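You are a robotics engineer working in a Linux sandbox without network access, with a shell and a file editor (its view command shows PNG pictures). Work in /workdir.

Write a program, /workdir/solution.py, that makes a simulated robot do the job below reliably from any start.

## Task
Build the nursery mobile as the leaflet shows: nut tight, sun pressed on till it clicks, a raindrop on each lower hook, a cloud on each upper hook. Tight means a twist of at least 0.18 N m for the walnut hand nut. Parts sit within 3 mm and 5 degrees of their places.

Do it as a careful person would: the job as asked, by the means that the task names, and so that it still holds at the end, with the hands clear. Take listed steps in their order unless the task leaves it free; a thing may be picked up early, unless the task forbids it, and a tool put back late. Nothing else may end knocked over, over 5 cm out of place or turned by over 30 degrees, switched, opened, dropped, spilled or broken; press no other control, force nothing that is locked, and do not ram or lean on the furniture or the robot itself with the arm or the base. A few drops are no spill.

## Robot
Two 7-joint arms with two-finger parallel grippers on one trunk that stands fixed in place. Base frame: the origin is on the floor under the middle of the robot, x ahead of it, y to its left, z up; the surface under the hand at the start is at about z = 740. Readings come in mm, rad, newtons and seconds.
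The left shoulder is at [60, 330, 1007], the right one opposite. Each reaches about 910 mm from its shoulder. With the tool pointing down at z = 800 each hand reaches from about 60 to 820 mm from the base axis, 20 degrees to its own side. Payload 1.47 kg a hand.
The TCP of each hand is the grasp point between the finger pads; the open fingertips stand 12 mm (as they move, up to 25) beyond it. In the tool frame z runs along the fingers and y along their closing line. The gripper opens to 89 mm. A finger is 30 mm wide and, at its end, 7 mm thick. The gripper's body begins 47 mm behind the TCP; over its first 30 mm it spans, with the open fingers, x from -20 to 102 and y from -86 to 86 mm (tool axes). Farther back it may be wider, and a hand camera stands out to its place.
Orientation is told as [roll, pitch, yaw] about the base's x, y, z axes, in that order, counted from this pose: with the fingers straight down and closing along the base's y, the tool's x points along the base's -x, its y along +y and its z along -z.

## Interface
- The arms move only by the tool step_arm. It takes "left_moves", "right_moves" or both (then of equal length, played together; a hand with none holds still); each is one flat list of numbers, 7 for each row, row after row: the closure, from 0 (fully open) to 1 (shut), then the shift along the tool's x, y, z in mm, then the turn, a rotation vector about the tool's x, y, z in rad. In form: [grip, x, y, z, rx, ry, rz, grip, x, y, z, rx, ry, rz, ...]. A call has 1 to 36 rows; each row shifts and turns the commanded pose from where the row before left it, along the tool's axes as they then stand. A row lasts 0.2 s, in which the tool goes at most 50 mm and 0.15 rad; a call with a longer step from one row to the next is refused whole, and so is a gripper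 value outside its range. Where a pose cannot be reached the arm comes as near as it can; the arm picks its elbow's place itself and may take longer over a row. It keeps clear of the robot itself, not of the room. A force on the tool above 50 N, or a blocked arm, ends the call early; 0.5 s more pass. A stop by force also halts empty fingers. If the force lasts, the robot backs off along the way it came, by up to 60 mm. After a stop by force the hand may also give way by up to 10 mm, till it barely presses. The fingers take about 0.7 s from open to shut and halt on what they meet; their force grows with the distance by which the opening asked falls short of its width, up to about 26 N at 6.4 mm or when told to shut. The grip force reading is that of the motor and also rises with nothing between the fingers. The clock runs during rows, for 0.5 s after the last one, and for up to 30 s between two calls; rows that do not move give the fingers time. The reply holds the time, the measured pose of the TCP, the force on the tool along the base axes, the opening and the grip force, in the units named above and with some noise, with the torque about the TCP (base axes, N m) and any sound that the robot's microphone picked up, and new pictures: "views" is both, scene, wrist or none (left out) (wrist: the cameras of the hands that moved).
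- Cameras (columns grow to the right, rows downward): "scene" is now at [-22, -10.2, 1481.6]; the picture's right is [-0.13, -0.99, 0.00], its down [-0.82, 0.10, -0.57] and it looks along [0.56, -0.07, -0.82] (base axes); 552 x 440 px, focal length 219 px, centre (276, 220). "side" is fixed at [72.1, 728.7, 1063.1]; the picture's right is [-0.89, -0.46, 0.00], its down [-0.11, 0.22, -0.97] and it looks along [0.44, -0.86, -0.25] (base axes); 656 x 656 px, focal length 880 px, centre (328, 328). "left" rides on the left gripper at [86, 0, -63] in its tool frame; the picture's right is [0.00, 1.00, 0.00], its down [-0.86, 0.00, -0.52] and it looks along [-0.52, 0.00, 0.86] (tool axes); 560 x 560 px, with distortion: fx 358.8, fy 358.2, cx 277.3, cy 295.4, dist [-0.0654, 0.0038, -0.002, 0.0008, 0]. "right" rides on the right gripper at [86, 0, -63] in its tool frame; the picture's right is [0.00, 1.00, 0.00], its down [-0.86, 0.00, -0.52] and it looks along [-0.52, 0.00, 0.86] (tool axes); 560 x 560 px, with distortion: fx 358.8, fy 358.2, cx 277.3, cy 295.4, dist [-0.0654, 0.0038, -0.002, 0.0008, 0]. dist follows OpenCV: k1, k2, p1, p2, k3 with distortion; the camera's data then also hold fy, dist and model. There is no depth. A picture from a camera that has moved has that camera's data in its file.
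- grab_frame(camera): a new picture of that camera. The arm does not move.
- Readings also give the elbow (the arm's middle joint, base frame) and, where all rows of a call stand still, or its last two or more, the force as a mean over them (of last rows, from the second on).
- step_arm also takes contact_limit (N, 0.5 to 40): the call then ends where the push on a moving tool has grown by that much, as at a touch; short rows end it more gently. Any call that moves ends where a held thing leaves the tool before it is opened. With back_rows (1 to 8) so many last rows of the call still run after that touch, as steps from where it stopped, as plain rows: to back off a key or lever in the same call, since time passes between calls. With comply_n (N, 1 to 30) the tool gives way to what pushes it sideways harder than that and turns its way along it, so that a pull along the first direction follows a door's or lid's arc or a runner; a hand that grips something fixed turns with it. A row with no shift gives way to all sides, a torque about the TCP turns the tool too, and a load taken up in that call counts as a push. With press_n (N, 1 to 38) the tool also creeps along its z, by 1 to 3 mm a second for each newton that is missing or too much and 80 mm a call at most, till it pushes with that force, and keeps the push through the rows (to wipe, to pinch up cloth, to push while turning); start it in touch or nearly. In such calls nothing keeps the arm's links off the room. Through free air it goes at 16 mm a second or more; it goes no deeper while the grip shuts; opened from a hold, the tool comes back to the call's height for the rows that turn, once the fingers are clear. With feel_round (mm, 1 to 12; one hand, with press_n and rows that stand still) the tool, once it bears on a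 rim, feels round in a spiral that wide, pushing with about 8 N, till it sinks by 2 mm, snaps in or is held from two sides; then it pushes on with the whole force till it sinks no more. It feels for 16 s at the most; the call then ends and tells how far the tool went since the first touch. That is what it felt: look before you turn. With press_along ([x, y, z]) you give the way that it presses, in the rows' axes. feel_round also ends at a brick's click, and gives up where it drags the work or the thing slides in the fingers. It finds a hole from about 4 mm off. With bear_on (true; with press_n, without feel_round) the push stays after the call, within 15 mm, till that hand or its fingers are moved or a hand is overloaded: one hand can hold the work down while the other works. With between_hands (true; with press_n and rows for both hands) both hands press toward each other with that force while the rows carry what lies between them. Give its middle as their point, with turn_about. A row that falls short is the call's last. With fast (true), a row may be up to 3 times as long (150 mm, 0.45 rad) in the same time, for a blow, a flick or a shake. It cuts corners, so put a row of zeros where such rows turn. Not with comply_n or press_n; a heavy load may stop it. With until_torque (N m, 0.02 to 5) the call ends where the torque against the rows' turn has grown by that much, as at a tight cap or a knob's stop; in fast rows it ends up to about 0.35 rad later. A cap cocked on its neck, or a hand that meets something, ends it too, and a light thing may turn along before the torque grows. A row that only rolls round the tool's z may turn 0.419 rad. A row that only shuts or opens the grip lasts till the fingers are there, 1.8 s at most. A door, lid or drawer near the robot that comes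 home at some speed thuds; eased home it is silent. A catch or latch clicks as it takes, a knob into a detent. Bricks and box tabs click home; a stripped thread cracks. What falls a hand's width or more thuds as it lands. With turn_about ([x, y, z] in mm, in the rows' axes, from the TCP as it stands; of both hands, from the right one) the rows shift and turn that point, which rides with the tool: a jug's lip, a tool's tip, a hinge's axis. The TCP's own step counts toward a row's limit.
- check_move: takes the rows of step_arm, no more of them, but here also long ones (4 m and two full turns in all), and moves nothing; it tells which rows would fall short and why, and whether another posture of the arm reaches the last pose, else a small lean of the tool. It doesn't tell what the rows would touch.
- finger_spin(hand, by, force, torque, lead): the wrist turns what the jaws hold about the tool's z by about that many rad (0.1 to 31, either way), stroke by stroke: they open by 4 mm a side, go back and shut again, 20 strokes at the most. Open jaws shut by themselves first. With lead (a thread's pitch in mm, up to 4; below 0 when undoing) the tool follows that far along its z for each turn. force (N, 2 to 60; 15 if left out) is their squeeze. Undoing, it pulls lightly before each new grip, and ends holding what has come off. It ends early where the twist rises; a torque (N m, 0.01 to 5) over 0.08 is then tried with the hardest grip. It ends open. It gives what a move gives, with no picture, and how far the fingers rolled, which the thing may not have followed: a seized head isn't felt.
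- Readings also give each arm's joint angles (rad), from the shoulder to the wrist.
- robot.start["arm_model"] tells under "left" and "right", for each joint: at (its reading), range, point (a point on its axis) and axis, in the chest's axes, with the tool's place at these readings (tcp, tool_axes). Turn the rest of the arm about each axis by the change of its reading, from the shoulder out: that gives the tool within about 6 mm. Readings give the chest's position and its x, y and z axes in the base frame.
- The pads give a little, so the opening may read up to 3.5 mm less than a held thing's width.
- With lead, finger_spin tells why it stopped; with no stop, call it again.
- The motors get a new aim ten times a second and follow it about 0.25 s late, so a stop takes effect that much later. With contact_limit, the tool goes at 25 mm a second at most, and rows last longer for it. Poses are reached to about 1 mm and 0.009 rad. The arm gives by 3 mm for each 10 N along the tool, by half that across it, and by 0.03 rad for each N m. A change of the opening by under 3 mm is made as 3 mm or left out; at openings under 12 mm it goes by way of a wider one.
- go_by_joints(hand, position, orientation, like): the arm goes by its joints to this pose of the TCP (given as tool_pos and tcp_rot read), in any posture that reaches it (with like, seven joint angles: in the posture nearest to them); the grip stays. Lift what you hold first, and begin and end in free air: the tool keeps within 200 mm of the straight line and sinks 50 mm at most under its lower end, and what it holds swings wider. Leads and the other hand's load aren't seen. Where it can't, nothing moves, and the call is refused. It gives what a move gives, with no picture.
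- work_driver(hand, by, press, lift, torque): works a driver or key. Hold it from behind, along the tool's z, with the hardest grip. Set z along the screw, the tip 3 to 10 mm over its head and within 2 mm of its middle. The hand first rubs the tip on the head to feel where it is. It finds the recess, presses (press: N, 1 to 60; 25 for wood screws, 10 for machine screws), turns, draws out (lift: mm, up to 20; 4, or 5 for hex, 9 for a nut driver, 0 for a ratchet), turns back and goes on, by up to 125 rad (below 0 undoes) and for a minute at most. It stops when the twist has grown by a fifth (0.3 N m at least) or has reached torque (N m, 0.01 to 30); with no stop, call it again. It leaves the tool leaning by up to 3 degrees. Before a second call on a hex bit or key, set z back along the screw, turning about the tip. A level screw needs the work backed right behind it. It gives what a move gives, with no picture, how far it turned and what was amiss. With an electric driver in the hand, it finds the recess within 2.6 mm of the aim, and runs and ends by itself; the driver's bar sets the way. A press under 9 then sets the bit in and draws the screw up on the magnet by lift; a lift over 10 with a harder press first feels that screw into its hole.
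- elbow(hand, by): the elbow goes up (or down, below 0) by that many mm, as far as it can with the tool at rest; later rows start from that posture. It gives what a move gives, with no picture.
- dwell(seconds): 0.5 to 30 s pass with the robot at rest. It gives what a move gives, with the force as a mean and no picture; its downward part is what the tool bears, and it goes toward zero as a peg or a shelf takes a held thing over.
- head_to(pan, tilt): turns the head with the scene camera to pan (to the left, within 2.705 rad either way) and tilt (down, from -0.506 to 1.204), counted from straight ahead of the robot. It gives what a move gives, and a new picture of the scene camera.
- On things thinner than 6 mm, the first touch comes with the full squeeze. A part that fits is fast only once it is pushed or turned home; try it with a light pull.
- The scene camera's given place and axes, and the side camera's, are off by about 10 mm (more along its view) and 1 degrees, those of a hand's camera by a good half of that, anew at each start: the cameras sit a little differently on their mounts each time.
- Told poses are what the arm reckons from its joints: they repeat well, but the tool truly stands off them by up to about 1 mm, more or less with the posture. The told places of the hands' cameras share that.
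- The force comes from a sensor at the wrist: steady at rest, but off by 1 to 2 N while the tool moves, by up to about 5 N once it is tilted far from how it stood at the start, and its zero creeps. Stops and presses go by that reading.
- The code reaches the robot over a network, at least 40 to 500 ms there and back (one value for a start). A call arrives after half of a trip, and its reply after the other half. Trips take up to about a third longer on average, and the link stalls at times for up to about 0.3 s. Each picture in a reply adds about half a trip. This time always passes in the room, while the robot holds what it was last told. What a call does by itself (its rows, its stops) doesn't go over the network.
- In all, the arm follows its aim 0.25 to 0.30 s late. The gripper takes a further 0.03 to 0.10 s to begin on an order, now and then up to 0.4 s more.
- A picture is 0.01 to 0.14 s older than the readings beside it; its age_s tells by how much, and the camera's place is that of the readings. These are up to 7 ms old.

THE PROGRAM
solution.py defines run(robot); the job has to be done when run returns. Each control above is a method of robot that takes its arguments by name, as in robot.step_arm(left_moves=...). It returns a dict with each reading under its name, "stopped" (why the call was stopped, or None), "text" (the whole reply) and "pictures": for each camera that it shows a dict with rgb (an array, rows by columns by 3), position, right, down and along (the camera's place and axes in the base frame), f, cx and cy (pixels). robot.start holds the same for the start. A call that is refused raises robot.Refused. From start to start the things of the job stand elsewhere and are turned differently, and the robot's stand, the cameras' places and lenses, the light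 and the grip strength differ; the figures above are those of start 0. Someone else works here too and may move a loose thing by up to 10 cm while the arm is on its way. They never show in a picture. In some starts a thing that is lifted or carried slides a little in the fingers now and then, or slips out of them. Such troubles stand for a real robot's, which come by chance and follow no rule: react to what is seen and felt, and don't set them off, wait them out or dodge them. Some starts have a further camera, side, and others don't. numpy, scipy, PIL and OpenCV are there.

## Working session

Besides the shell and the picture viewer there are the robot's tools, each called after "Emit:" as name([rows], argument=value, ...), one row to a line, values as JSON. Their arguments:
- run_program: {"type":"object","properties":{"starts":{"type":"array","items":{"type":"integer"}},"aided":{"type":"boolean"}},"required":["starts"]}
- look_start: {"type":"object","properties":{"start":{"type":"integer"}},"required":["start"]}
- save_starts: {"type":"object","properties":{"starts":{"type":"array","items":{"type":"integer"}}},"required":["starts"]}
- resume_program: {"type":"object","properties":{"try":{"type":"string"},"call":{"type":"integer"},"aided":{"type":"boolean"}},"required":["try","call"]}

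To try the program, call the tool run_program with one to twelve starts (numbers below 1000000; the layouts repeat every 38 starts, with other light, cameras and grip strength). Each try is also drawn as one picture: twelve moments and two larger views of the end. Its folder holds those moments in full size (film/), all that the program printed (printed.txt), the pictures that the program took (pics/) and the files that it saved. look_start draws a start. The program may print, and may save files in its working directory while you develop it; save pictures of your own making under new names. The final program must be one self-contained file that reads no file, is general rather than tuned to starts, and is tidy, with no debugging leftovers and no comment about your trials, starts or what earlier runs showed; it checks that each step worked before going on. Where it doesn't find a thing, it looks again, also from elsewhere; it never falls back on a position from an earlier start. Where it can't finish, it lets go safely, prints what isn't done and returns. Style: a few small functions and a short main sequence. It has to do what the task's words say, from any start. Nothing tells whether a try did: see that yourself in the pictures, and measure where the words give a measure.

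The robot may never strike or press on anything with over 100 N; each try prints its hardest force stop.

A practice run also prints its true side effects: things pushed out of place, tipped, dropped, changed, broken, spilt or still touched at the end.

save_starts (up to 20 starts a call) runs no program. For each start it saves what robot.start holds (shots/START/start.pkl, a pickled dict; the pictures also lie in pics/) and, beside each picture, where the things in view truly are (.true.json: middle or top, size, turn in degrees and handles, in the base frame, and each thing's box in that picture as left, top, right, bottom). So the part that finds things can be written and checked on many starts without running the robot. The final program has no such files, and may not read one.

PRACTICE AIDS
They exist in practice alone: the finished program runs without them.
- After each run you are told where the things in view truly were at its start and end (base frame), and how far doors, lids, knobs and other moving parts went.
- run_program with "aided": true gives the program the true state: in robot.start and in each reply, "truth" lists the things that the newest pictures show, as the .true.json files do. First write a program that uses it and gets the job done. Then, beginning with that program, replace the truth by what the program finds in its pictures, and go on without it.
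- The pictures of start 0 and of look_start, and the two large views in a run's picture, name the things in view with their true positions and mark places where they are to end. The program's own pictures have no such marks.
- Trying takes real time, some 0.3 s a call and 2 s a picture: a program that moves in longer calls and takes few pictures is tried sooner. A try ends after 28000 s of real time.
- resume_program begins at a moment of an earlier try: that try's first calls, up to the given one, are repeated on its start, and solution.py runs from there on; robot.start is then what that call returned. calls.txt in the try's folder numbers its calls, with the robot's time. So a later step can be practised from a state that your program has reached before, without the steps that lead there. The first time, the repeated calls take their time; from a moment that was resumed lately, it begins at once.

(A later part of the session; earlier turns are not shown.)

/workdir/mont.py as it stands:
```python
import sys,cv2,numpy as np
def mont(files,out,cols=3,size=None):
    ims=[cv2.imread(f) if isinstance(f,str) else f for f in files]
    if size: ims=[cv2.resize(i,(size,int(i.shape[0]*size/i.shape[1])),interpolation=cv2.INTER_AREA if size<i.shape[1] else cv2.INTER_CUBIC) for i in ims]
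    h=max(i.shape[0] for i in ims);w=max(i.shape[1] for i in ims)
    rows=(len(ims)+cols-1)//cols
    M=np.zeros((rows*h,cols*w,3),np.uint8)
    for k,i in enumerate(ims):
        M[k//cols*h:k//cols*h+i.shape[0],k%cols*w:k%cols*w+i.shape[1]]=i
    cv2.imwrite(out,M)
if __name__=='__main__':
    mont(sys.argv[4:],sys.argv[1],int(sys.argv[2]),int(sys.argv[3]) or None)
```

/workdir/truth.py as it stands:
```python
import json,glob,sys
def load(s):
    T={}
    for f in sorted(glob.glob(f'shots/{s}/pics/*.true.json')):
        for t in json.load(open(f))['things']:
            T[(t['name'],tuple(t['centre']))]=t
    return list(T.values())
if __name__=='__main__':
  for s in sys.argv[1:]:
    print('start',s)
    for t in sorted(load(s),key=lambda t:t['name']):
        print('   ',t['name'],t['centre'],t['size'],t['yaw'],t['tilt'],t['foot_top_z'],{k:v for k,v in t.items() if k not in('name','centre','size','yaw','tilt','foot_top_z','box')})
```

```bash
cd /workdir; cat > t1.py <<'E'
from truth import load
import pickle,numpy as np
for s in range(40):
    T=load(s)
    d=pickle.load(open(f'shots/{s}/start.pkl','rb'))
    g=lambda n:[t for t in T if n in t['name']]
    f=lambda t:'(%d,%d,%d y%d%s)'%(*t['centre'][:2],t['foot_top_z'][0],t['yaw'],' T%d'%t['tilt'] if t['tilt'] else '')
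    print(s,len(T),' '.join(n+''.join(f(t) for t in g(n)) for n in ['post','large','small','teal','sun','sleeve','red','nut']))
    print('     tilted:',[(t['name'][-5:],f(t)) for t in T if t['tilt'] and ('cloud' in t['name'] or 'drop' in t['name'])],'side' in d['pictures'],d['left_tool_pos'],d['right_tool_pos'],d['pictures']['left']['f'],d['pictures']['left']['rgb'].shape[0],d['pictures']['scene']['f'])
E
python3 t1.py
```

```text
0 16 post(578,99,749 y-91) large(385,184,747 y-91) small(530,-210,746 y-91) teal(566,240,747 y-91) sun(587,-121,747 y-91) sleeve(340,24,747 y79) red(282,45,747 y-136) nut(405,-108,747 y173)
     tilted: [('ndrop', '(468,-357,729 y177 T95)')] True [384.8, 72.9, 1058.3] [449.2, -376.7, 1064.0] 358.8 560 219.3
1 16 post(528,149,749 y-91) large(335,234,747 y-91) small(480,-160,746 y-91) teal(516,290,747 y-91) sun(537,-71,747 y-91) sleeve(484,214,747 y-1) red(298,86,747 y-116) nut(231,-67,747 y43)
     tilted: [('cloud', '(449,-279,737 y-108 T15)')] True [379.4, 97.1, 1089.4] [402.7, -228.3, 1037.5] 358.8 560 273.5
2 16 post(578,99,749 y-91) large(385,184,747 y-91) small(530,-210,746 y-91) teal(566,240,747 y-91) sun(587,-121,747 y-91) sleeve(512,171,747 y-3) red(342,-12,747 y25) nut(351,48,747 y-169)
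     tilted: [('cloud', '(385,-319,737 y-61 T20)')] True [430.2, 170.3, 1044.7] [593.8, -295.3, 993.8] 358.8 560 249.5
3 16 post(578,199,749 y-91) large(385,284,747 y-91) small(530,-110,746 y-91) teal(566,340,747 y-91) sun(564,63,747 y97) sleeve(526,267,747 y-57) red(420,-99,747 y-21) nut(289,-80,747 y169)
     tilted: [] True [394.7, 242.1, 1083.2] [366.7, -137.7, 1099.4] 358.8 560 259.9
4 16 post(578,99,749 y-91) large(385,184,747 y-91) small(530,-210,746 y-91) teal(566,240,747 y-91) sun(587,-121,747 y-91) sleeve(642,231,747 y-113) red(288,-44,747 y-100) nut(463,-315,738 y38 T21)
     tilted: [] True [372.2, 120.8, 1073.3] [395.8, -240.2, 1080.0] 358.8 560 223.2
5 16 post(528,149,749 y-91) large(335,234,747 y-91) small(480,-160,746 y-91) teal(516,290,747 y-91) sun(537,-71,747 y-91) sleeve(597,278,747 y-29) red(229,54,747 y92) nut(310,-47,747 y-134)
     tilted: [] True [363.2, 146.7, 1087.6] [433.5, -161.6, 1064.5] 358.8 560 252.9
6 16 post(528,149,749 y-91) large(335,234,747 y-91) small(480,-160,746 y-91) teal(516,290,747 y-91) sun(537,-71,747 y-91) sleeve(514,215,747 y-91) red(308,54,747 y-114) nut(245,36,747 y-91)
     tilted: [] True [442.2, 136.0, 1006.4] [432.4, -164.5, 1067.3] 358.8 560 217.8
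7 16 post(528,49,749 y-91) large(335,134,747 y-91) small(480,-260,746 y-91) teal(516,189,747 y-91) sun(513,-160,747 y-6) sleeve(514,114,747 y-91) red(235,2,747 y-169) nut(285,-203,747 y-39)
     tilted: [] True [493.7, 82.7, 1074.8] [403.5, -375.9, 1062.7] 358.8 560 279.7
8 16 post(628,99,749 y-91) large(435,184,747 y-91) small(580,-210,746 y-91) teal(616,240,747 y-91) sun(624,-101,747 y50) sleeve(707,227,747 y-176) red(402,-31,747 y-170) nut(361,-113,747 y111)
     tilted: [('ndrop', '(338,-353,727 y172 T101)')] True [445.0, 125.1, 1060.3] [474.5, -253.2, 1003.1] 358.8 560 219.1
9 16 post(528,149,749 y-91) large(335,234,747 y-91) small(480,-160,746 y-91) teal(516,290,747 y-91) sun(537,-71,747 y-91) sleeve(421,-58,747 y-137) red(298,85,747 y138) nut(299,-18,747 y103)
     tilted: [] True [385.7, 68.7, 1060.1] [424.5, -303.7, 1040.4] 358.8 560 266.7
10 16 post(578,199,749 y-91) large(385,284,747 y-91) small(530,-110,746 y-91) teal(566,340,747 y-91) sun(587,-21,747 y-91) sleeve(529,272,747 y64) red(281,-145,747 y-82) nut(345,103,747 y-135)
     tilted: [('ndrop', '(284,-256,727 y-172 T101)')] True [431.1, 170.4, 1069.7] [415.7, -201.8, 1046.6] 358.8 560 211.2
11 16 post(578,199,749 y-91) large(385,284,747 y-91) small(530,-110,746 y-91) teal(566,339,747 y-91) sun(587,-21,747 y-91) sleeve(624,325,747 y134) red(364,152,747 y178) nut(287,67,747 y-119)
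     tilted: [('cloud', '(507,-228,738 y-57 T14)')] True [427.7, 174.9, 1023.6] [437.4, -231.2, 1081.0] 358.8 560 255.7
12 16 post(578,199,749 y-91) large(385,284,747 y-91) small(530,-110,746 y-91) teal(566,339,747 y-91) sun(573,116,747 y65) sleeve(342,157,747 y-117) red(442,-8,747 y40) nut(300,-44,747 y21)
     tilted: [('cloud', '(443,-250,727 y16 T103)')] True [458.2, 222.5, 1036.2] [442.3, -136.5, 1042.9] 358.8 560 260.2
13 16 post(578,199,749 y-91) large(385,284,747 y-91) small(530,-110,746 y-91) teal(566,339,747 y-91) sun(587,-21,747 y-91) sleeve(548,271,747 y-17) red(344,54,747 y159) nut(447,-18,747 y-32)
     tilted: [('cloud', '(324,-248,727 y-25 T103)')] True [442.8, 265.1, 1093.9] [376.1, -110.5, 1086.6] 358.8 560 216.8
14 16 post(578,199,749 y-91) large(385,284,747 y-91) small(530,-110,746 y-91) teal(566,340,747 y-91) sun(587,-21,747 y-91) sleeve(564,265,747 y-91) red(296,151,747 y-91) nut(323,57,747 y105)
     tilted: [('cloud', '(523,-251,727 y-18 T103)')] True [438.0, 149.0, 1015.7] [456.3, -202.1, 995.1] 358.8 560 282.0
15 16 post(528,99,749 y-91) large(335,184,747 y-91) small(480,-210,746 y-91) teal(516,240,747 y-91) sun(514,-65,747 y-9) sleeve(587,238,747 y-173) red(278,15,747 y14) nut(250,-43,747 y125)
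     tilted: [] True [373.7, 117.8, 1087.5] [420.6, -192.4, 1048.0] 358.8 560 245.0
16 16 post(578,199,749 y-91) large(385,284,747 y-91) small(530,-110,746 y-91) teal(566,339,747 y-91) sun(587,-21,747 y-91) sleeve(543,260,747 y132) red(453,-19,747 y-141) nut(417,-69,747 y94)
     tilted: [('ndrop', '(513,-259,734 y7 T93)')] True [373.1, 274.4, 1091.3] [386.3, -65.3, 1082.2] 358.8 560 212.4
17 16 post(578,199,749 y-91) large(385,284,747 y-91) small(530,-110,746 y-91) teal(566,340,747 y-91) sun(562,114,747 y91) sleeve(354,49,747 y-143) red(304,-86,747 y-153) nut(328,-228,740 y-71)
     tilted: [('cloud', '(484,-230,738 y-146 T16)')] True [413.2, 208.5, 1043.0] [423.0, -188.5, 1077.3] 358.8 560 223.8
18 16 post(528,149,749 y-91) large(335,234,747 y-91) small(480,-160,746 y-91) teal(516,289,747 y-91) sun(523,84,747 y136) sleeve(514,214,747 y-91) red(307,-87,747 y0) nut(240,22,747 y-4)
     tilted: [('cloud', '(352,-271,737 y-58 T18)')] True [425.2, 182.3, 1066.2] [443.9, -130.2, 1010.4] 358.8 560 250.0
19 16 post(628,149,749 y-91) large(415,328,747 y178) small(580,-160,746 y-91) teal(616,290,747 y-91) sun(637,-71,747 y-91) sleeve(553,265,747 y-77) red(595,212,747 y-55) nut(395,61,747 y102)
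     tilted: [('cloud', '(373,-275,738 y-136 T10)'), ('cloud', '(520,-296,738 y140 T90)'), ('cloud', '(432,-300,738 y154 T90)')] True [411.8, 212.1, 1049.2] [371.1, -127.0, 1075.6] 358.8 560 258.9
20 16 post(728,149,749 y-91) large(535,234,747 y-91) small(680,-160,746 y-91) teal(716,290,747 y-91) sun(728,51,747 y96) sleeve(671,223,747 y-81) red(512,85,747 y152) nut(441,-102,747 y-147)
     tilted: [('ndrop', '(459,-300,728 y-11 T102)')] True [421.9, 191.2, 1081.2] [366.7, -137.3, 1082.9] 358.8 560 225.5
21 16 post(528,149,749 y-91) large(335,234,747 y-91) small(480,-160,746 y-91) teal(498,249,747 y95) sun(537,-71,747 y-91) sleeve(589,272,747 y83) red(308,66,747 y79) nut(233,-6,747 y130)
     tilted: [] True [434.8, 157.8, 1071.4] [440.1, -144.4, 999.5] 358.8 560 219.6
22 16 post(578,199,749 y-91) large(385,284,747 y-91) small(530,-110,746 y-91) teal(539,309,747 y-35) sun(587,-21,747 y-91) sleeve(645,326,747 y36) red(328,150,747 y22) nut(295,86,747 y-91)
     tilted: [('ndrop', '(275,-253,727 y175 T101)')] True [401.1, 231.1, 1070.2] [424.3, -185.0, 1018.8] 358.8 560 218.4
23 16 post(578,199,749 y-91) large(385,284,747 y-91) small(530,-110,746 y-91) teal(566,340,747 y-91) sun(562,-17,747 y91) sleeve(547,270,747 y158) red(323,132,747 y-77) nut(309,-16,747 y-71)
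     tilted: [('cloud', '(459,-227,738 y-56 T14)')] True [433.2, 163.1, 1044.3] [420.8, -193.6, 1025.4] 358.8 560 259.0
24 16 post(578,249,749 y-91) large(385,334,747 y-91) small(535,-39,746 y74) teal(566,389,747 y-91) sun(574,128,747 y148) sleeve(540,332,747 y110) red(322,183,747 y6) nut(322,81,747 y-26)
     tilted: [('ndrop', '(289,-205,727 y177 T101)'), ('cloud', '(409,-193,738 y174 T90)')] True [454.4, 287.8, 993.3] [449.2, -111.0, 1025.4] 358.8 560 266.4
25 16 post(578,199,749 y-91) large(385,284,747 y-91) small(530,-110,746 y-91) teal(566,340,747 y-91) sun(581,148,747 y86) sleeve(564,265,747 y-91) red(281,-120,747 y108) nut(309,-48,747 y-64)
     tilted: [] True [576.0, 334.7, 1027.8] [370.5, -126.3, 1089.0] 358.8 560 241.8
26 16 post(528,99,749 y-91) large(335,184,747 y-91) small(480,-210,746 y-91) teal(516,240,747 y-91) sun(523,-23,747 y60) sleeve(536,170,747 y-73) red(283,-113,747 y176) nut(280,4,747 y-138)
     tilted: [('ndrop', '(367,-354,727 y-176 T101)')] True [457.5, 71.0, 997.8] [458.2, -319.1, 1024.1] 358.8 560 241.3
27 16 post(628,199,749 y-91) large(435,284,747 y-91) small(580,-110,746 y-91) teal(587,276,747 y113) sun(624,49,747 y-82) sleeve(413,18,747 y119) red(346,151,747 y-91) nut(334,71,747 y147)
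     tilted: [] True [436.2, 154.0, 1014.4] [429.1, -173.9, 1012.3] 358.8 560 270.0
28 16 post(628,149,749 y-91) large(435,234,747 y-91) small(580,-160,746 y-91) teal(616,290,747 y-91) sun(623,67,747 y-148) sleeve(693,290,747 y-72) red(394,-68,747 y-33) nut(403,61,747 y-73)
     tilted: [] True [432.9, 163.7, 1067.8] [435.4, -156.9, 999.6] 358.8 560 211.1
29 16 post(528,199,749 y-91) large(335,284,747 y-91) small(480,-110,746 y-91) teal(516,340,747 y-91) sun(519,82,747 y-70) sleeve(514,265,747 y-91) red(273,22,747 y49) nut(230,75,747 y165)
     tilted: [] True [482.8, 363.9, 992.5] [390.1, -32.9, 1057.4] 358.8 560 215.8
30 16 post(578,99,749 y-91) large(371,273,747 y91) small(530,-210,746 y-91) teal(566,240,747 y-91) sun(578,-3,747 y92) sleeve(544,153,747 y110) red(381,128,747 y60) nut(304,117,747 y-50)
     tilted: [('cloud', '(440,-346,738 y179 T90)'), ('ndrop', '(283,-353,727 y-172 T101)')] True [421.1, 191.6, 1050.0] [442.2, -137.8, 1048.0] 358.8 560 229.9
31 16 post(628,49,749 y-91) large(435,134,747 y-91) small(580,-260,746 y-91) teal(616,189,747 y-91) sun(637,-171,747 y-91) sleeve(565,123,747 y-100) red(397,-255,747 y-141) nut(615,112,747 y170)
     tilted: [('ndrop', '(421,-403,727 y-180 T101)')] True [386.8, 57.2, 1059.2] [399.5, -389.3, 1088.8] 358.8 560 217.3
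32 16 post(578,199,749 y-91) large(385,284,747 y-91) small(530,-110,746 y-91) teal(566,340,747 y-91) sun(574,64,747 y133) sleeve(583,261,747 y145) red(344,-72,747 y128) nut(302,71,747 y-123)
     tilted: [] True [430.3, 170.3, 1028.2] [608.8, -253.2, 993.7] 358.8 560 228.4
33 16 post(528,149,749 y-91) large(335,234,747 y-91) small(480,-160,746 y-91) teal(516,290,747 y-91) sun(537,-71,747 y-91) sleeve(514,215,747 y-91) red(246,101,747 y-91) nut(245,36,747 y-91)
     tilted: [] True [380.1, 97.5, 1089.3] [409.9, -214.8, 1054.1] 358.8 560 245.4
34 16 post(578,99,749 y-91) large(385,184,747 y-91) small(530,-210,746 y-91) teal(547,191,747 y-87) sun(587,-121,747 y-91) sleeve(639,228,747 y19) red(349,-67,747 y-167) nut(298,-154,747 y71)
     tilted: [('ndrop', '(384,-352,734 y6 T93)'), ('cloud', '(305,-347,738 y176 T90)')] True [386.4, 64.5, 1069.8] [459.0, -249.3, 993.9] 358.8 560 214.4
35 16 post(578,199,749 y-91) large(385,284,747 y-91) small(530,-110,746 y-91) teal(566,340,747 y-91) sun(562,-13,747 y-9) sleeve(532,273,747 y-137) red(304,95,747 y130) nut(310,15,747 y35)
     tilted: [] True [368.1, 133.2, 1075.7] [430.2, -171.2, 1052.8] 358.8 560 260.9
36 16 post(628,149,749 y-91) large(435,234,747 y-91) small(562,-141,746 y-91) teal(616,290,747 y-91) sun(629,-41,747 y-81) sleeve(594,227,747 y-171) red(404,4,747 y-118) nut(335,77,747 y23)
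     tilted: [] True [438.9, 147.4, 1024.0] [411.1, -213.9, 1024.9] 358.8 560 268.1
37 16 post(628,99,749 y-91) large(417,263,747 y-90) small(580,-210,746 y-91) teal(616,240,747 y-91) sun(637,-121,747 y-91) sleeve(614,165,747 y-91) red(483,-118,747 y-127) nut(503,108,747 y-172)
     tilted: [('ndrop', '(527,-362,729 y169 T95)'), ('cloud', '(456,-351,727 y15 T103)')] True [456.3, 77.1, 1029.2] [365.0, -284.5, 1084.7] 358.8 560 283.2
38 16 post(578,99,749 y-91) large(385,184,747 y-91) small(530,-210,746 y-91) teal(566,240,747 y-91) sun(587,-121,747 y-91) sleeve(340,24,747 y79) red(282,45,747 y-136) nut(405,-108,747 y173)
     tilted: [('ndrop', '(468,-357,729 y177 T95)')] True [510.8, 88.4, 1013.9] [388.3, -252.2, 1100.0] 358.8 560 245.3
39 16 post(528,149,749 y-91) large(335,234,747 y-91) small(480,-160,746 y-91) teal(516,290,747 y-91) sun(537,-71,747 y-91) sleeve(484,214,747 y-1) red(298,86,747 y-116) nut(231,-67,747 y43)
     tilted: [('cloud', '(449,-279,737 y-108 T15)')] True [443.4, 131.5, 1054.8] [389.1, -250.0, 1067.6] 358.8 560 213.8
```

```bash
cd /workdir; cat > lib0.py <<'E'
import numpy as np, cv2, os, time, pickle
from scipy.spatial.transform import Rotation as Rot
R0=np.diag([-1.,1,-1])
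def rot(rpy): return Rot.from_euler('xyz',rpy).as_matrix()@R0
def rpy(R): return Rot.from_matrix(R@R0).as_euler('xyz')
class Arm:
    def __init__(s,robot,side):
        s.robot,s.side=robot,side; s.read(robot.start); s.grip=0.
    def read(s,r):
        s.r=r; s.p=np.array(r[s.side+'_tool_pos'],float); s.R=rot(r[s.side+'_tcp_rot'])
        s.F=np.array(r[s.side+'_wrist_force']); s.M=np.array(r[s.side+'_moment']); s.gap=r[s.side+'_finger_gap']; s.q=np.array(r[s.side+'_joint angles'])
        return r
    def rows(s,ways,step=45,turn=.14,grip=None):
        p,R=s.p,s.R; out=[]
        g=s.grip if grip is None else grip
        for p1,R1 in ways:
            p1=np.array(p1,float); R1=R if R1 is None else R1
            w=Rot.from_matrix(R.T@R1).as_rotvec()
            n=max(1,int(np.ceil(max(np.linalg.norm(p1-p)/step,np.linalg.norm(w)/turn))))
            d=(p1-p)/n
            for i in range(n):
                out.append([g,*(R.T@d),*(w/n)]); R=R@Rot.from_rotvec(w/n).as_matrix()
            p=p1
        return out
    def play(s,rows,**k):
        for i in range(0,len(rows),36):
            last=i+36>=len(rows)
            kk={a:b for a,b in k.items() if last or a!='views'}
            r=s.read(s.robot.step_arm(**{s.side+'_moves':[float(x) for row in rows[i:i+36] for x in row]},**kk))
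            if r['stopped']: print('STOP',r['stopped']); break
        s.grip=rows[-1][0]
        return r
    def go(s,p,R=None,step=45,turn=.14,grip=None,**k):
        return s.play(s.rows([(p,R)],step,turn,grip),**k)
    def set(s,g,n=1,**k):
        return s.play([[g,0,0,0,0,0,0]]*n,**k)
    def cam_pose(s,target,dist,R):
        along=R@np.array([-.519,0,.855])
        return np.array(target,float)-along*dist-R@np.array([86,0,-63.])
E
cat > solution.py <<'E'
import os,sys
def run(robot):
    print(os.getcwd(),os.listdir('.'),os.path.exists('/workdir/lib0.py'),__file__, os.cpu_count())
    print([a for a in dir(robot) if not a.startswith('_')])
    sys.path.insert(0,'/workdir')
    from lib0 import Arm,rot,np
    L,R=Arm(robot,'left'),Arm(robot,'right')
    L.go([400,300,1080],rot([0,0,0]))
    Rv=rot([0,-0.45,0])
    for y in (-110,-20,60):
      for x,z in ((720,930),(660,820)):
        r=R.go(R.cam_pose([x,y,z],230,Rv),Rv,views='wrist')
        print(r['text'])
E
```

```text
(no output)
```

Emit:
run_program(starts=[0], aided=true)

```text
start 0: the program ran to its end; ended at 10 s after 7 calls; force stops 0; side effects: none; picture: runs/003_start0/film.png
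truly, at the start (base frame, mm): mobile post middle [578.0, 99.0, 852.0], turned -91.0 degrees; teal felt ring middle [566.0, 240.0, 752.0], turned -91.0 degrees; large hook cross middle [385.0, 184.0, 756.0], turned -91.0 degrees; white spacer sleeve middle [340.0, 24.0, 769.0], turned 79.0 degrees; small hook cross middle [530.0, -210.0, 756.0], turned -91.0 degrees; red spacer ring middle [282.0, 45.0, 752.0], turned -136.0 degrees; blue felt raindrop middle [348.0, -89.0, 779.0], turned 128.0 degrees; white felt cloud middle [356.0, -166.0, 774.0], turned -91.0 degrees; blue felt raindrop middle [468.0, -357.0, 750.0], turned 177.0 degrees; white felt cloud middle [380.0, -257.0, 774.0], turned -91.0 degrees; blue felt raindrop middle [445.0, -245.0, 779.0], turned -19.0 degrees; white felt cloud middle [329.0, -21.0, 774.0], turned -9.0 degrees; blue felt raindrop middle [341.0, -345.0, 772.0], turned 81.0 degrees; white felt cloud middle [478.0, -104.0, 774.0], turned 171.0 degrees; walnut hand nut middle [405.0, -108.0, 754.0], turned 173.0 degrees; yellow felt sun middle [587.0, -121.0, 762.0], turned -91.0 degrees
truly, at the end (base frame, mm): mobile post middle [578.0, 99.0, 852.0], turned -91.0 degrees; teal felt ring middle [566.0, 240.0, 752.0], turned -91.0 degrees; large hook cross middle [385.0, 184.0, 756.0], turned -91.0 degrees; white spacer sleeve middle [340.0, 24.0, 769.0], turned 79.0 degrees; small hook cross middle [530.0, -210.0, 756.0], turned -91.0 degrees; red spacer ring middle [282.0, 45.0, 752.0], turned -136.0 degrees; blue felt raindrop middle [348.0, -89.0, 779.0], turned 128.0 degrees; white felt cloud middle [356.0, -166.0, 774.0], turned -91.0 degrees; blue felt raindrop middle [468.0, -357.0, 750.0], turned 177.0 degrees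; white felt cloud middle [380.0, -257.0, 774.0], turned -91.0 degrees; blue felt raindrop middle [445.0, -245.0, 779.0], turned -19.0 degrees; white felt cloud middle [329.0, -21.0, 774.0], turned -9.0 degrees; blue felt raindrop middle [341.0, -345.0, 772.0], turned 81.0 degrees; white felt cloud middle [478.0, -104.0, 774.0], turned 171.0 degrees; walnut hand nut middle [405.0, -108.0, 754.0], turned 173.0 degrees; yellow felt sun middle [587.0, -121.0, 762.0], turned -91.0 degrees
finger_gap: 88.9
left_grasp_force: 0.1
left_joint angles: [0.518, -0.497, -0.325, 2.157, -0.154, 1.459, -2.894]
left_elbow: [-15.1, 392.1, 1288.1]
right_tool_pos: [570.8, -20.6, 926.1]
right_tcp_rot: [0.002, -0.45, -0.001]
right_wrist_force: [-0.1, 0.1, 0.3]
right_moment: [-0.01, 0.01, 0.0]
right_finger_gap: 88.9
right_grasp_force: 0.0
right_joint angles: [-1.354, -1.391, 1.412, 1.897, 1.412, 1.216, 2.998]
right_elbow: [49.0, -39.0, 1067.9]
right joints allow a turn about the tool's z of: [0.0, -6.283]
chest position: [-0.2, 0.1, 1007.0]
chest axes: [[1.0, 0.0, 0.0], [0.0, 1.0, 0.0], [0.0, 0.0, 1.0]]
head pan, tilt: [-0.127, 0.97]
time: 9.4
left_tool_pos: [399.7, 299.7, 1079.4]
left_tcp_rot: [0.0, 0.0, 0.0]
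left_wrist_force: [0.0, 0.1, 0.1]
left_moment: [-0.03, 0.02, 0.0]
left_finger_gap: 88.9
left_grasp_force: 0.0
left_joint angles: [0.517, -0.497, -0.325, 2.159, -0.154, 1.459, -2.894]
left_elbow: [-15.1, 392.1, 1288.1]
right_tool_pos: [593.7, 9.1, 967.9]
right_tcp_rot: [0.002, -0.449, 0.0]
right_wrist_force: [0.2, -0.9, -0.2]
right_moment: [0.12, 0.02, 0.06]
right_finger_gap: 88.9
right_grasp_force: 0.0
right_joint angles: [-1.532, -1.578, 1.18, 1.689, 1.569, 1.513, 3.063]
right_elbow: [96.8, -35.0, 1024.9]
right hand out of reach, approached as far as the arm can: row 2 (row 2: joint 7 at its end (1 is at the shoulder); short by 19.0 mm and 0.0 rad)
right joints allow a turn about the tool's z of: [0.0, -6.109]
chest position: [-0.1, 0.1, 1007.0]
chest axes: [[1.0, 0.0, 0.0], [0.0, 1.0, 0.0], [0.0, 0.0, 1.0]]
head pan, tilt: [-0.127, 0.97]
time: 10.3
left_tool_pos: [399.8, 299.7, 1079.5]
left_tcp_rot: [0.0, 0.0, 0.0]
left_wrist_force: [0.2, 0.1, 0.3]
left_moment: [-0.03, 0.05, 0.0]
left_finger_gap: 88.9
left_grasp_force: 0.0
left_joint angles: [0.518, -0.497, -0.325, 2.159, -0.154, 1.459, -2.894]
left_elbow: [-15.1, 392.1, 1288.1]
right_tool_pos: [592.7, 11.4, 965.2]
right_tcp_rot: [0.004, -0.447, 0.0]
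right_wrist_force: [0.1, -0.2, 0.1]
right_moment: [0.05, 0.03, 0.02]
right_finger_gap: 88.9
right_grasp_force: 0.0
right_joint angles: [-1.536, -1.597, 1.169, 1.689, 1.59, 1.527, 3.065]
right_elbow: [98.2, -35.1, 1020.2]
right hand out of reach, approached as far as the arm can: row 1 (row 1: joint 7 at its end (1 is at the shoulder); short by 32.0 mm and 0.0 rad)
right joints allow a turn about the tool's z of: [0.0, -6.109]
chest position: [-0.1, 0.1, 1007.0]
chest axes: [[1.0, 0.0, 0.0], [0.0, 1.0, 0.0], [0.0, 0.0, 1.0]]
head pan, tilt: [-0.127, 0.97]
```

```bash
cd /workdir; ls -R runs | head -60; head -c 1500 runs/003_start0/printed.txt; cat runs/003_start0/calls.txt | cut -c1-200; python3 mont.py v/a.png 3 0 runs/003_start0/pics/00[2-7]_right.png
```

```text
runs:
003_start0

runs/003_start0:
calls.txt
film
film.png
pics
printed.txt
solution.py

runs/003_start0/film:
00_0s.png
01_0s.png
02_0s.png
03_6s.png
04_6s.png
05_6s.png
06_6s.png
07_6s.png
08_6s.png
09_10s.png
10_10s.png
11_10s.png

runs/003_start0/pics:
000_left.json
000_left.png
000_right.json
000_right.png
000_scene.json
000_scene.png
000_side.json
000_side.png
002_right.json
002_right.png
003_right.json
003_right.png
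005_right.json
005_right.png
006_right.json
006_right.png
007_right.json
007_right.png
008_right.json
008_right.png
/workdir/runs/003_start0 ['.link', 'solution.py', 'printed.txt', 'pics'] True solution.py 2
['Refused', 'start']
time: 4.2
left_tool_pos: [399.8, 299.7, 1079.4]
left_tcp_rot: [0.0, 0.0, 0.0]
left_wrist_force: [0.4, -0.2, 0.0]
left_moment: [0.03, 0.06, 0.01]
left_finger_gap: 88.9
left_grasp_force: 0.1
left_joint angles: [0.517, -0.497, -0.325, 2.159, -0.154, 1.459, -2.894]
left_elbow: [-15.1, 392.1, 1288.1]
right_tool_pos: [632.0, -111.3, 1034.9]
right_tcp_rot: [-0.002, -0.443, -0.005]
right_wrist_force: [0.6, -0.2, 0.0]
right_moment: [0.01, 0.06, 0.01]
right_finger_gap: 88.9
right_grasp_force: 0.1
right_joint angles: [-1.548, -0.801, 1.562, 1.745, 0.857, 1.016, 3.021]
right_elbow: [107.9, -119.1, 1210.9]
right joints allow a turn about the tool's z of: [0.175, -6.283]
chest position: [-0.0, 0.1, 1007.0]
chest axes: [[1.0, 0.0, -0.0001], [0.0, 1.0, 0.0], [0.0001, 0.0, 1.0]]
head pan, tilt: [-0.127, 0.97]
time: 5.5
left_tool_pos: [399.8, 299.6, 1079.5]
left_tcp_rot: [0.0, 0.0, 0.0]
left_wrist_force: [0.0, 0.1, 0.1]
left_moment: [-0.02, 0.01, 0.01]
left_finger_gap: 88.9
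left_grasp_force: 0.0
left_joint angles: [0.518, -0.497, -0.325, 2.157, -0.154, 1.459, -2.894]
left_elbow: [-15.1, 392.1, 1288.1]
right_tool_pos: [572.5, -109.9, 926.1]
right_tcp_rot: [0.0, -0.455, 0.005]
right_wrist_force: [0.0, -0.2, -0.1]
right_moment: [0.03, 0.03, 0.01]
right_finger_gap: 88.9
right_grasp_force: 0.2
right_joint angles: [-1.321, -0.843, 1.613, 2.119, 1.037, 0.74, 2.92]
right_elbow: [57.2, -104.1 2.0 s step_arm
2 4.2 s step_arm
3 5.5 s step_arm
4 7.0 s step_arm
5 8.3 s step_arm
6 9.4 s step_arm
7 10.3 s step_arm
```

View /workdir/runs/003_start0/film.png

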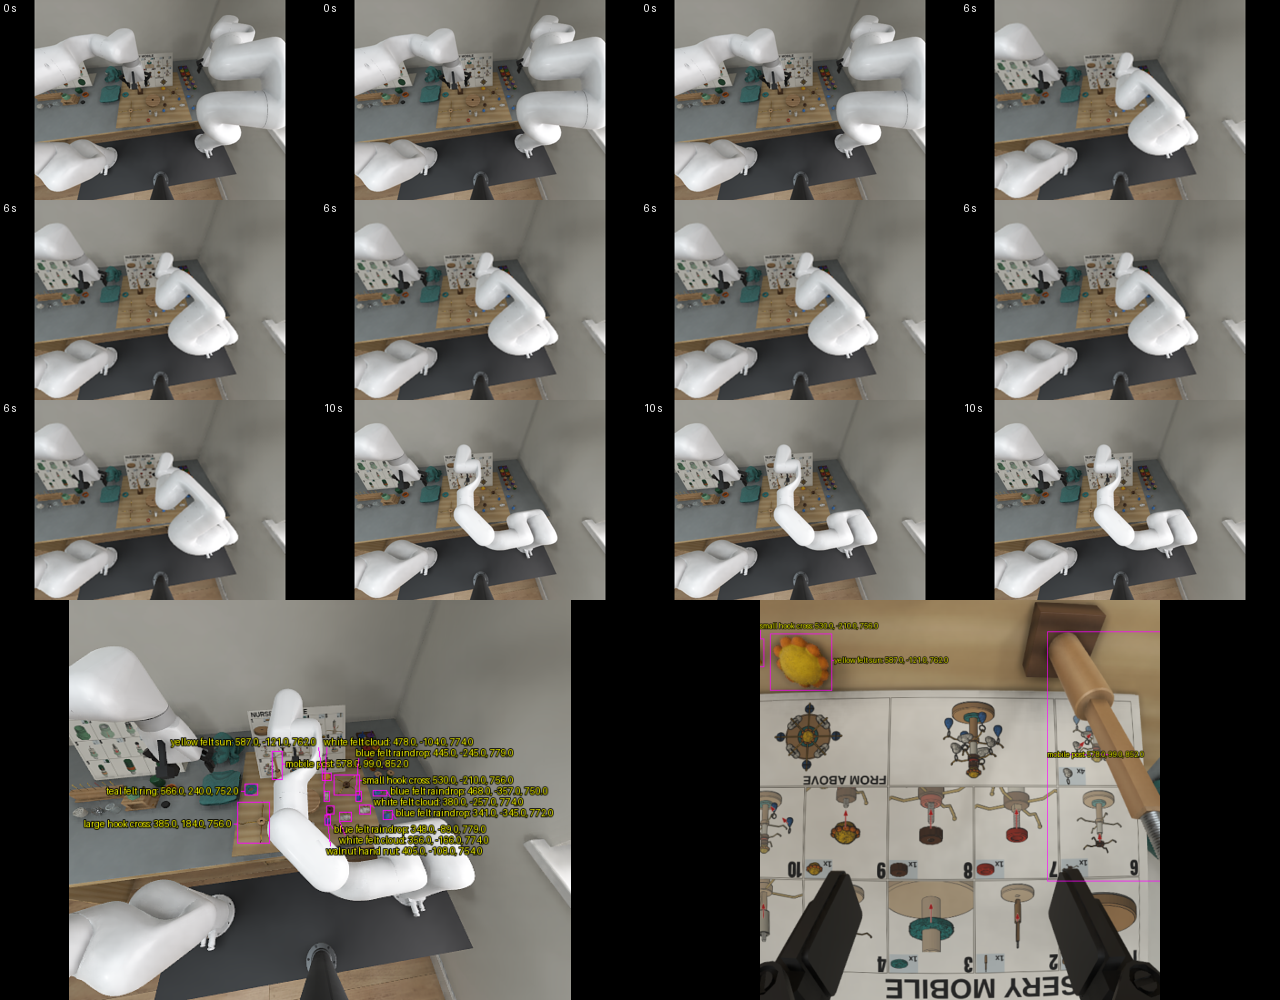

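```bash
cd /workdir; python3 -c "
import cv2
from mont import mont
ims=[cv2.resize(cv2.imread(f'runs/003_start0/pics/00{k}_right.png')[::-1,::-1],None,fx=1.6,fy=1.6,interpolation=cv2.INTER_CUBIC) for k in (3,6,5,8)]
mont(ims,'v/a.png',2)"
```

```text
(no output)
```

View /workdir/v/a.png

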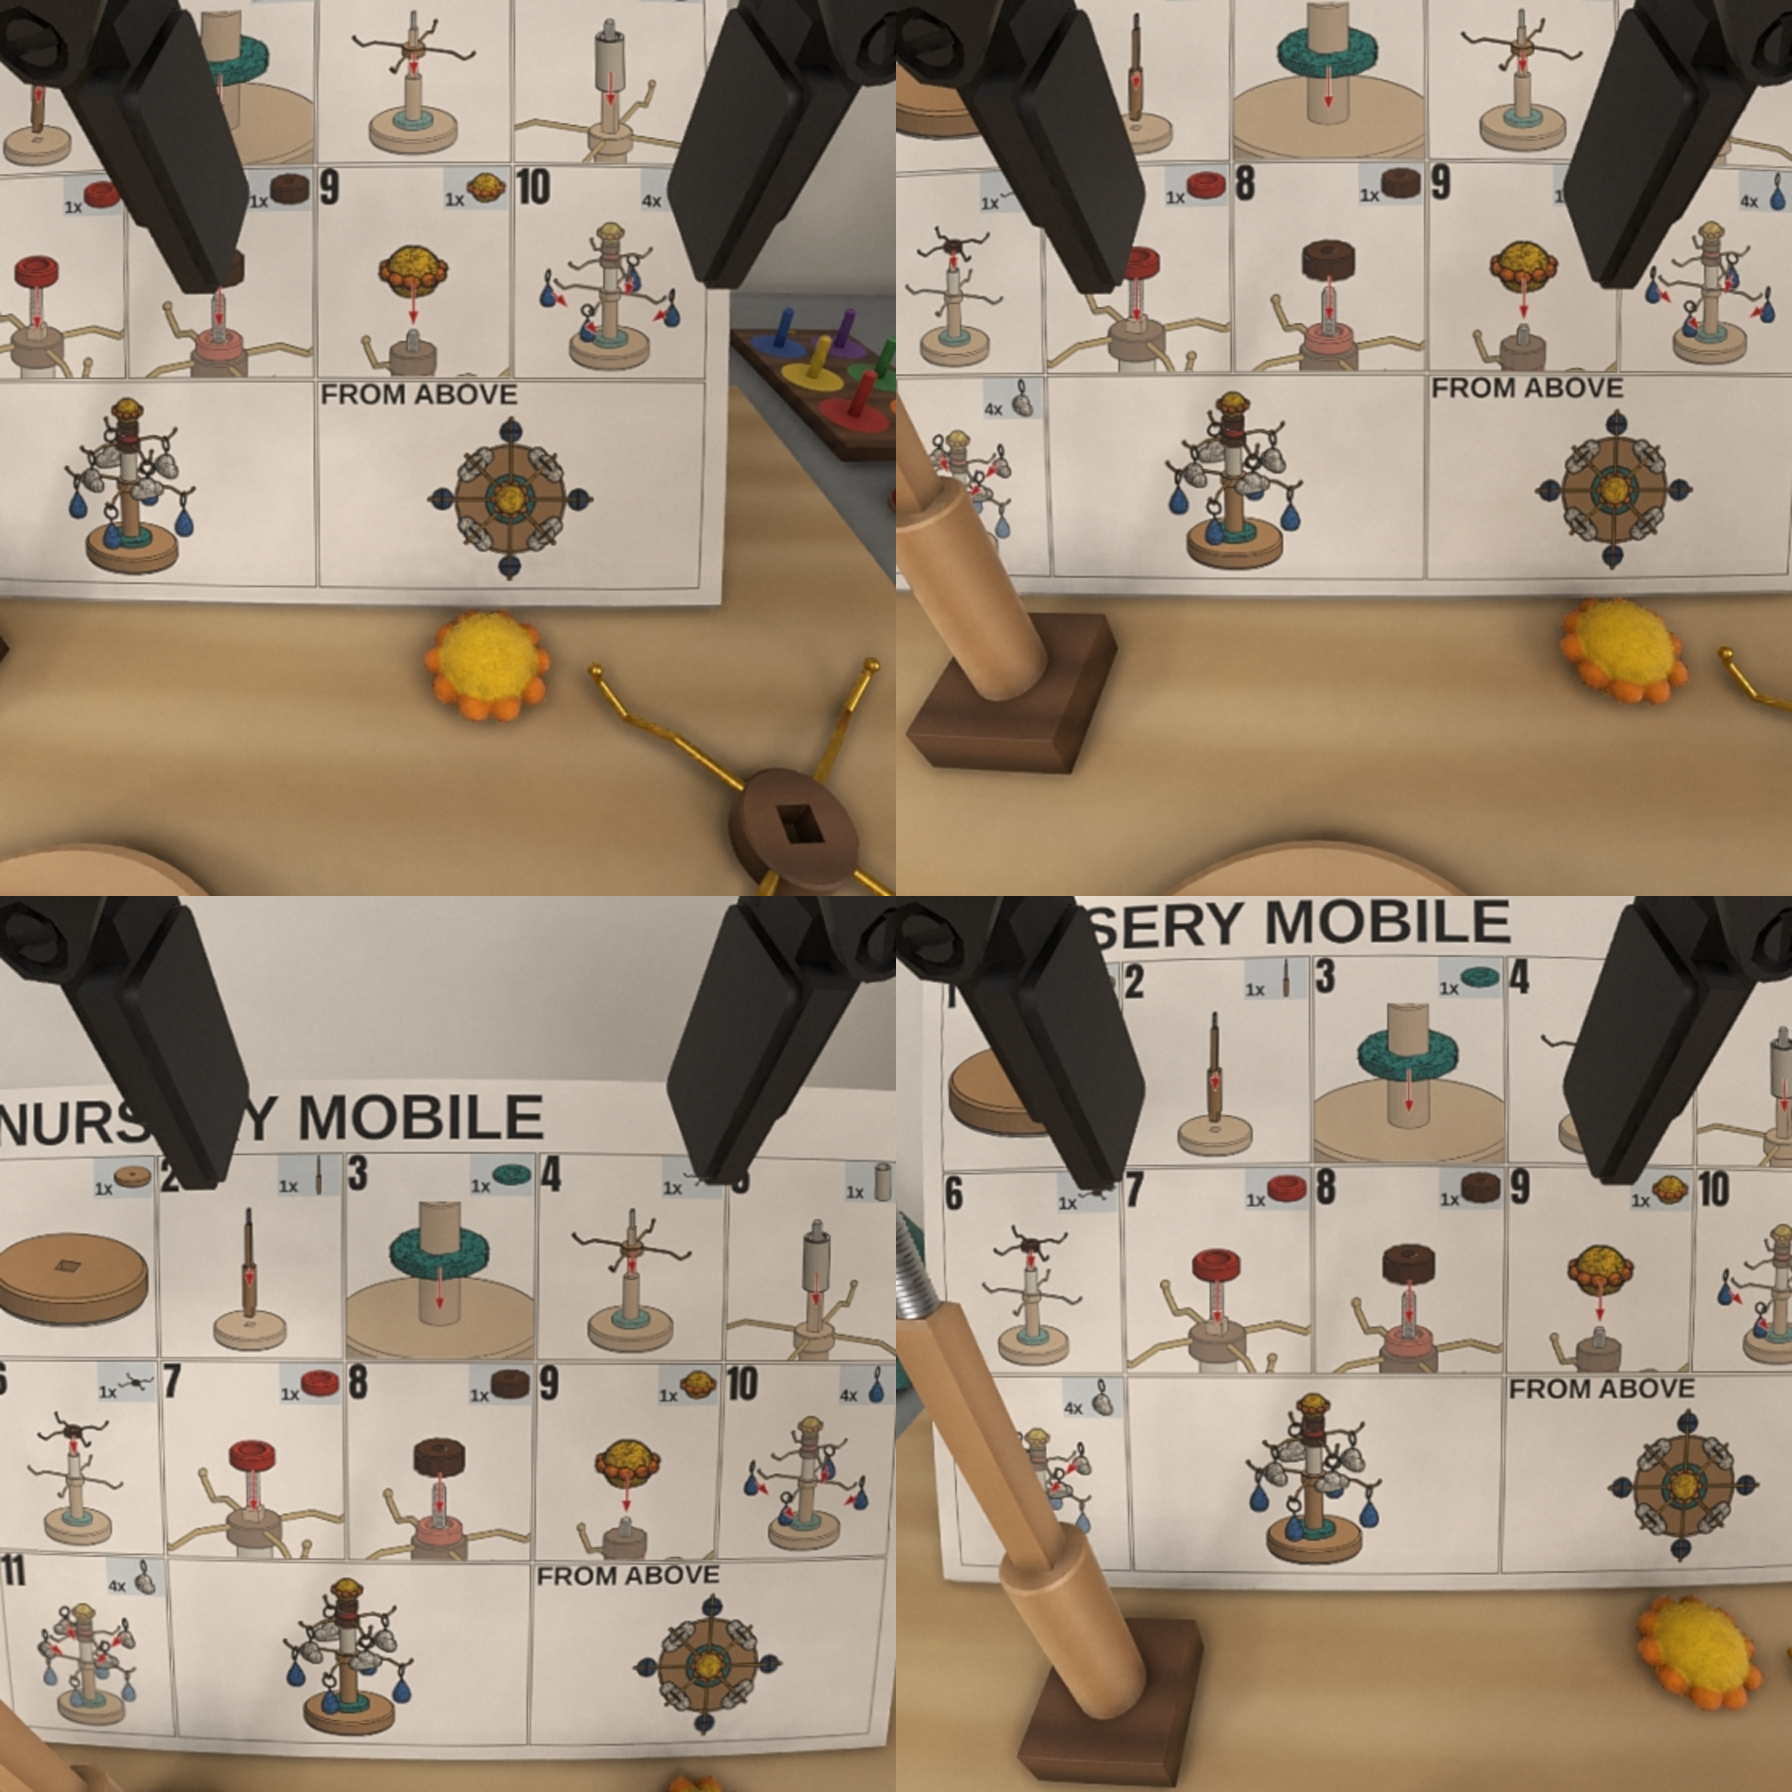

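```bash
cd /workdir; cat > solution.py <<'E'
import os,sys,pickle
def run(robot):
    sys.path.insert(0,'/workdir')
    from lib0 import Arm,rot,np
    L,R=Arm(robot,'left'),Arm(robot,'right')
    c=robot.start['pictures']['side']
    log=[]
    def keep(r): 
        log.append({k:v for k,v in r.items()}); print(r.get('left_tool_pos'),r.get('left_tcp_rot'),r.get('left_finger_gap'),r.get('left_grasp_force'),r.get('left_joint angles'),r.get('time'))
    z=c['down']; x=-c['along']; Rf=np.column_stack([x,np.cross(z,x),z])
    P=c['position']+c['along']*480+c['down']*110
    L.go(P,Rf)
    for g in (0,.25,.5,.75,1):
        keep(L.set(g,views='wrist')); r=robot.grab_frame(camera='side'); keep(r)
    print(r['text'])
    x=-c['right']; Rs=np.column_stack([x,np.cross(z,x),z])
    print(robot.check_move(left_moves=[float(v) for row in L.rows([(P,Rs)]) for v in row])['text'])
    x=c['right']; Rs=np.column_stack([x,np.cross(z,x),z])
    print(robot.check_move(left_moves=[float(v) for row in L.rows([(P,Rs)]) for v in row]))
    L.go(P,Rs)
    for g in (1,0):
        keep(L.set(g)); keep(robot.grab_frame(camera='side'))
    L.go(P+c['down']*100,Rs); keep(robot.grab_frame(camera='side'))
    pickle.dump(log,open('log.pkl','wb'))
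E
```

```text
(no output)
```

Emit:
run_program(starts=[0])

```text
start 0: the program ran to its end; ended at 18 s after 20 calls; force stops 0; side effects: project bench is still touched; picture: runs/004_start0/film.png
truly, at the start (base frame, mm): mobile post middle [578.0, 99.0, 852.0], turned -91.0 degrees; teal felt ring middle [566.0, 240.0, 752.0], turned -91.0 degrees; large hook cross middle [385.0, 184.0, 756.0], turned -91.0 degrees; white spacer sleeve middle [340.0, 24.0, 769.0], turned 79.0 degrees; small hook cross middle [530.0, -210.0, 756.0], turned -91.0 degrees; red spacer ring middle [282.0, 45.0, 752.0], turned -136.0 degrees; blue felt raindrop middle [348.0, -89.0, 779.0], turned 128.0 degrees; white felt cloud middle [356.0, -166.0, 774.0], turned -91.0 degrees; blue felt raindrop middle [468.0, -357.0, 750.0], turned 177.0 degrees; white felt cloud middle [380.0, -257.0, 774.0], turned -91.0 degrees; blue felt raindrop middle [445.0, -245.0, 779.0], turned -19.0 degrees; white felt cloud middle [329.0, -21.0, 774.0], turned -9.0 degrees; blue felt raindrop middle [341.0, -345.0, 772.0], turned 81.0 degrees; white felt cloud middle [478.0, -104.0, 774.0], turned 171.0 degrees; walnut hand nut middle [405.0, -108.0, 754.0], turned 173.0 degrees; yellow felt sun middle [587.0, -121.0, 762.0], turned -91.0 degrees
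truly, at the end (base frame, mm): mobile post middle [578.0, 99.0, 852.0], turned -91.0 degrees; teal felt ring middle [566.0, 240.0, 752.0], turned -91.0 degrees; large hook cross middle [385.0, 184.0, 756.0], turned -91.0 degrees; white spacer sleeve middle [340.0, 24.0, 769.0], turned 79.0 degrees; small hook cross middle [530.0, -210.0, 756.0], turned -91.0 degrees; red spacer ring middle [282.0, 45.0, 752.0], turned -136.0 degrees; blue felt raindrop middle [348.0, -89.0, 779.0], turned 128.0 degrees; white felt cloud middle [356.0, -166.0, 774.0], turned -91.0 degrees; blue felt raindrop middle [468.0, -357.0, 750.0], turned 177.0 degrees; white felt cloud middle [380.0, -257.0, 774.0], turned -91.0 degrees; blue felt raindrop middle [445.0, -245.0, 779.0], turned -19.0 degrees; white felt cloud middle [329.0, -21.0, 774.0], turned -9.0 degrees; blue felt raindrop middle [341.0, -345.0, 772.0], turned 81.0 degrees; white felt cloud middle [478.0, -104.0, 774.0], turned 171.0 degrees; walnut hand nut middle [405.0, -108.0, 754.0], turned 173.0 degrees; yellow felt sun middle [587.0, -121.0, 762.0], turned -91.0 degrees
[272.0, 338.3, 838.8] [-0.004, 0.246, -1.098] 88.9 0.0 [1.47, -1.691, -1.176, 2.829, -1.204, 2.049, -3.058] 5.1
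None None None None None None
[272.4, 338.5, 838.3] [-0.004, 0.246, -1.098] 66.8 0.2 [1.47, -1.689, -1.178, 2.827, -1.206, 2.049, -3.058] 6.3
None None None None None None
[272.4, 338.5, 838.3] [-0.004, 0.246, -1.098] 44.8 0.0 [1.47, -1.689, -1.178, 2.827, -1.206, 2.049, -3.058] 7.6
None None None None None None
[272.4, 338.5, 838.3] [-0.004, 0.246, -1.098] 22.0 0.0 [1.47, -1.689, -1.178, 2.827, -1.206, 2.049, -3.058] 8.9
None None None None None None
[272.4, 338.5, 838.3] [-0.004, 0.246, -1.098] 0.0 20.9 [1.47, -1.689, -1.178, 2.827, -1.206, 2.049, -3.058] 10.1
None None None None None None
taken
left hand would fall short: row 2, 3, 4, 5, 6, 7, 8, 9, 10, 11, 12 (row 2: joint 2, 7 at its end (1 is at the shoulder); short by 1.0 mm and 0.14 rad; another posture of the arm reaches the last pose)
{'stopped': None, 'text': 'every row is in reach', 'every row is in reach': '', 'pictures': {}}
[272.2, 338.4, 838.1] [0.25, -0.002, 0.471] 0.0 20.8 [1.36, -1.445, -1.152, 2.852, -1.136, 1.815, -1.576] 14.6
None None None None None None
[272.2, 338.4, 838.1] [0.25, -0.002, 0.48] 88.9 0.1 [1.358, -1.442, -1.152, 2.85, -1.136, 1.813, -1.569] 16.4
None None None None None None
None None None None None None
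```

```bash
cd /workdir; ls runs/004_start0/pics | grep png; python3 -c "
import cv2,glob
from mont import mont
f=sorted(glob.glob('runs/004_start0/pics/*side.png'))
mont([f[1],f[3],f[5],f[6],f[7],f[8]],'v/a.png',3)
f=sorted(glob.glob('runs/004_start0/pics/*left.png'))
mont(f[1:],'v/b.png',3)"
```

```text
000_left.png
000_right.png
000_scene.png
000_side.png
002_left.png
004_side.png
005_left.png
006_side.png
007_left.png
008_side.png
009_left.png
010_side.png
011_left.png
013_side.png
018_side.png
021_side.png
023_side.png
```

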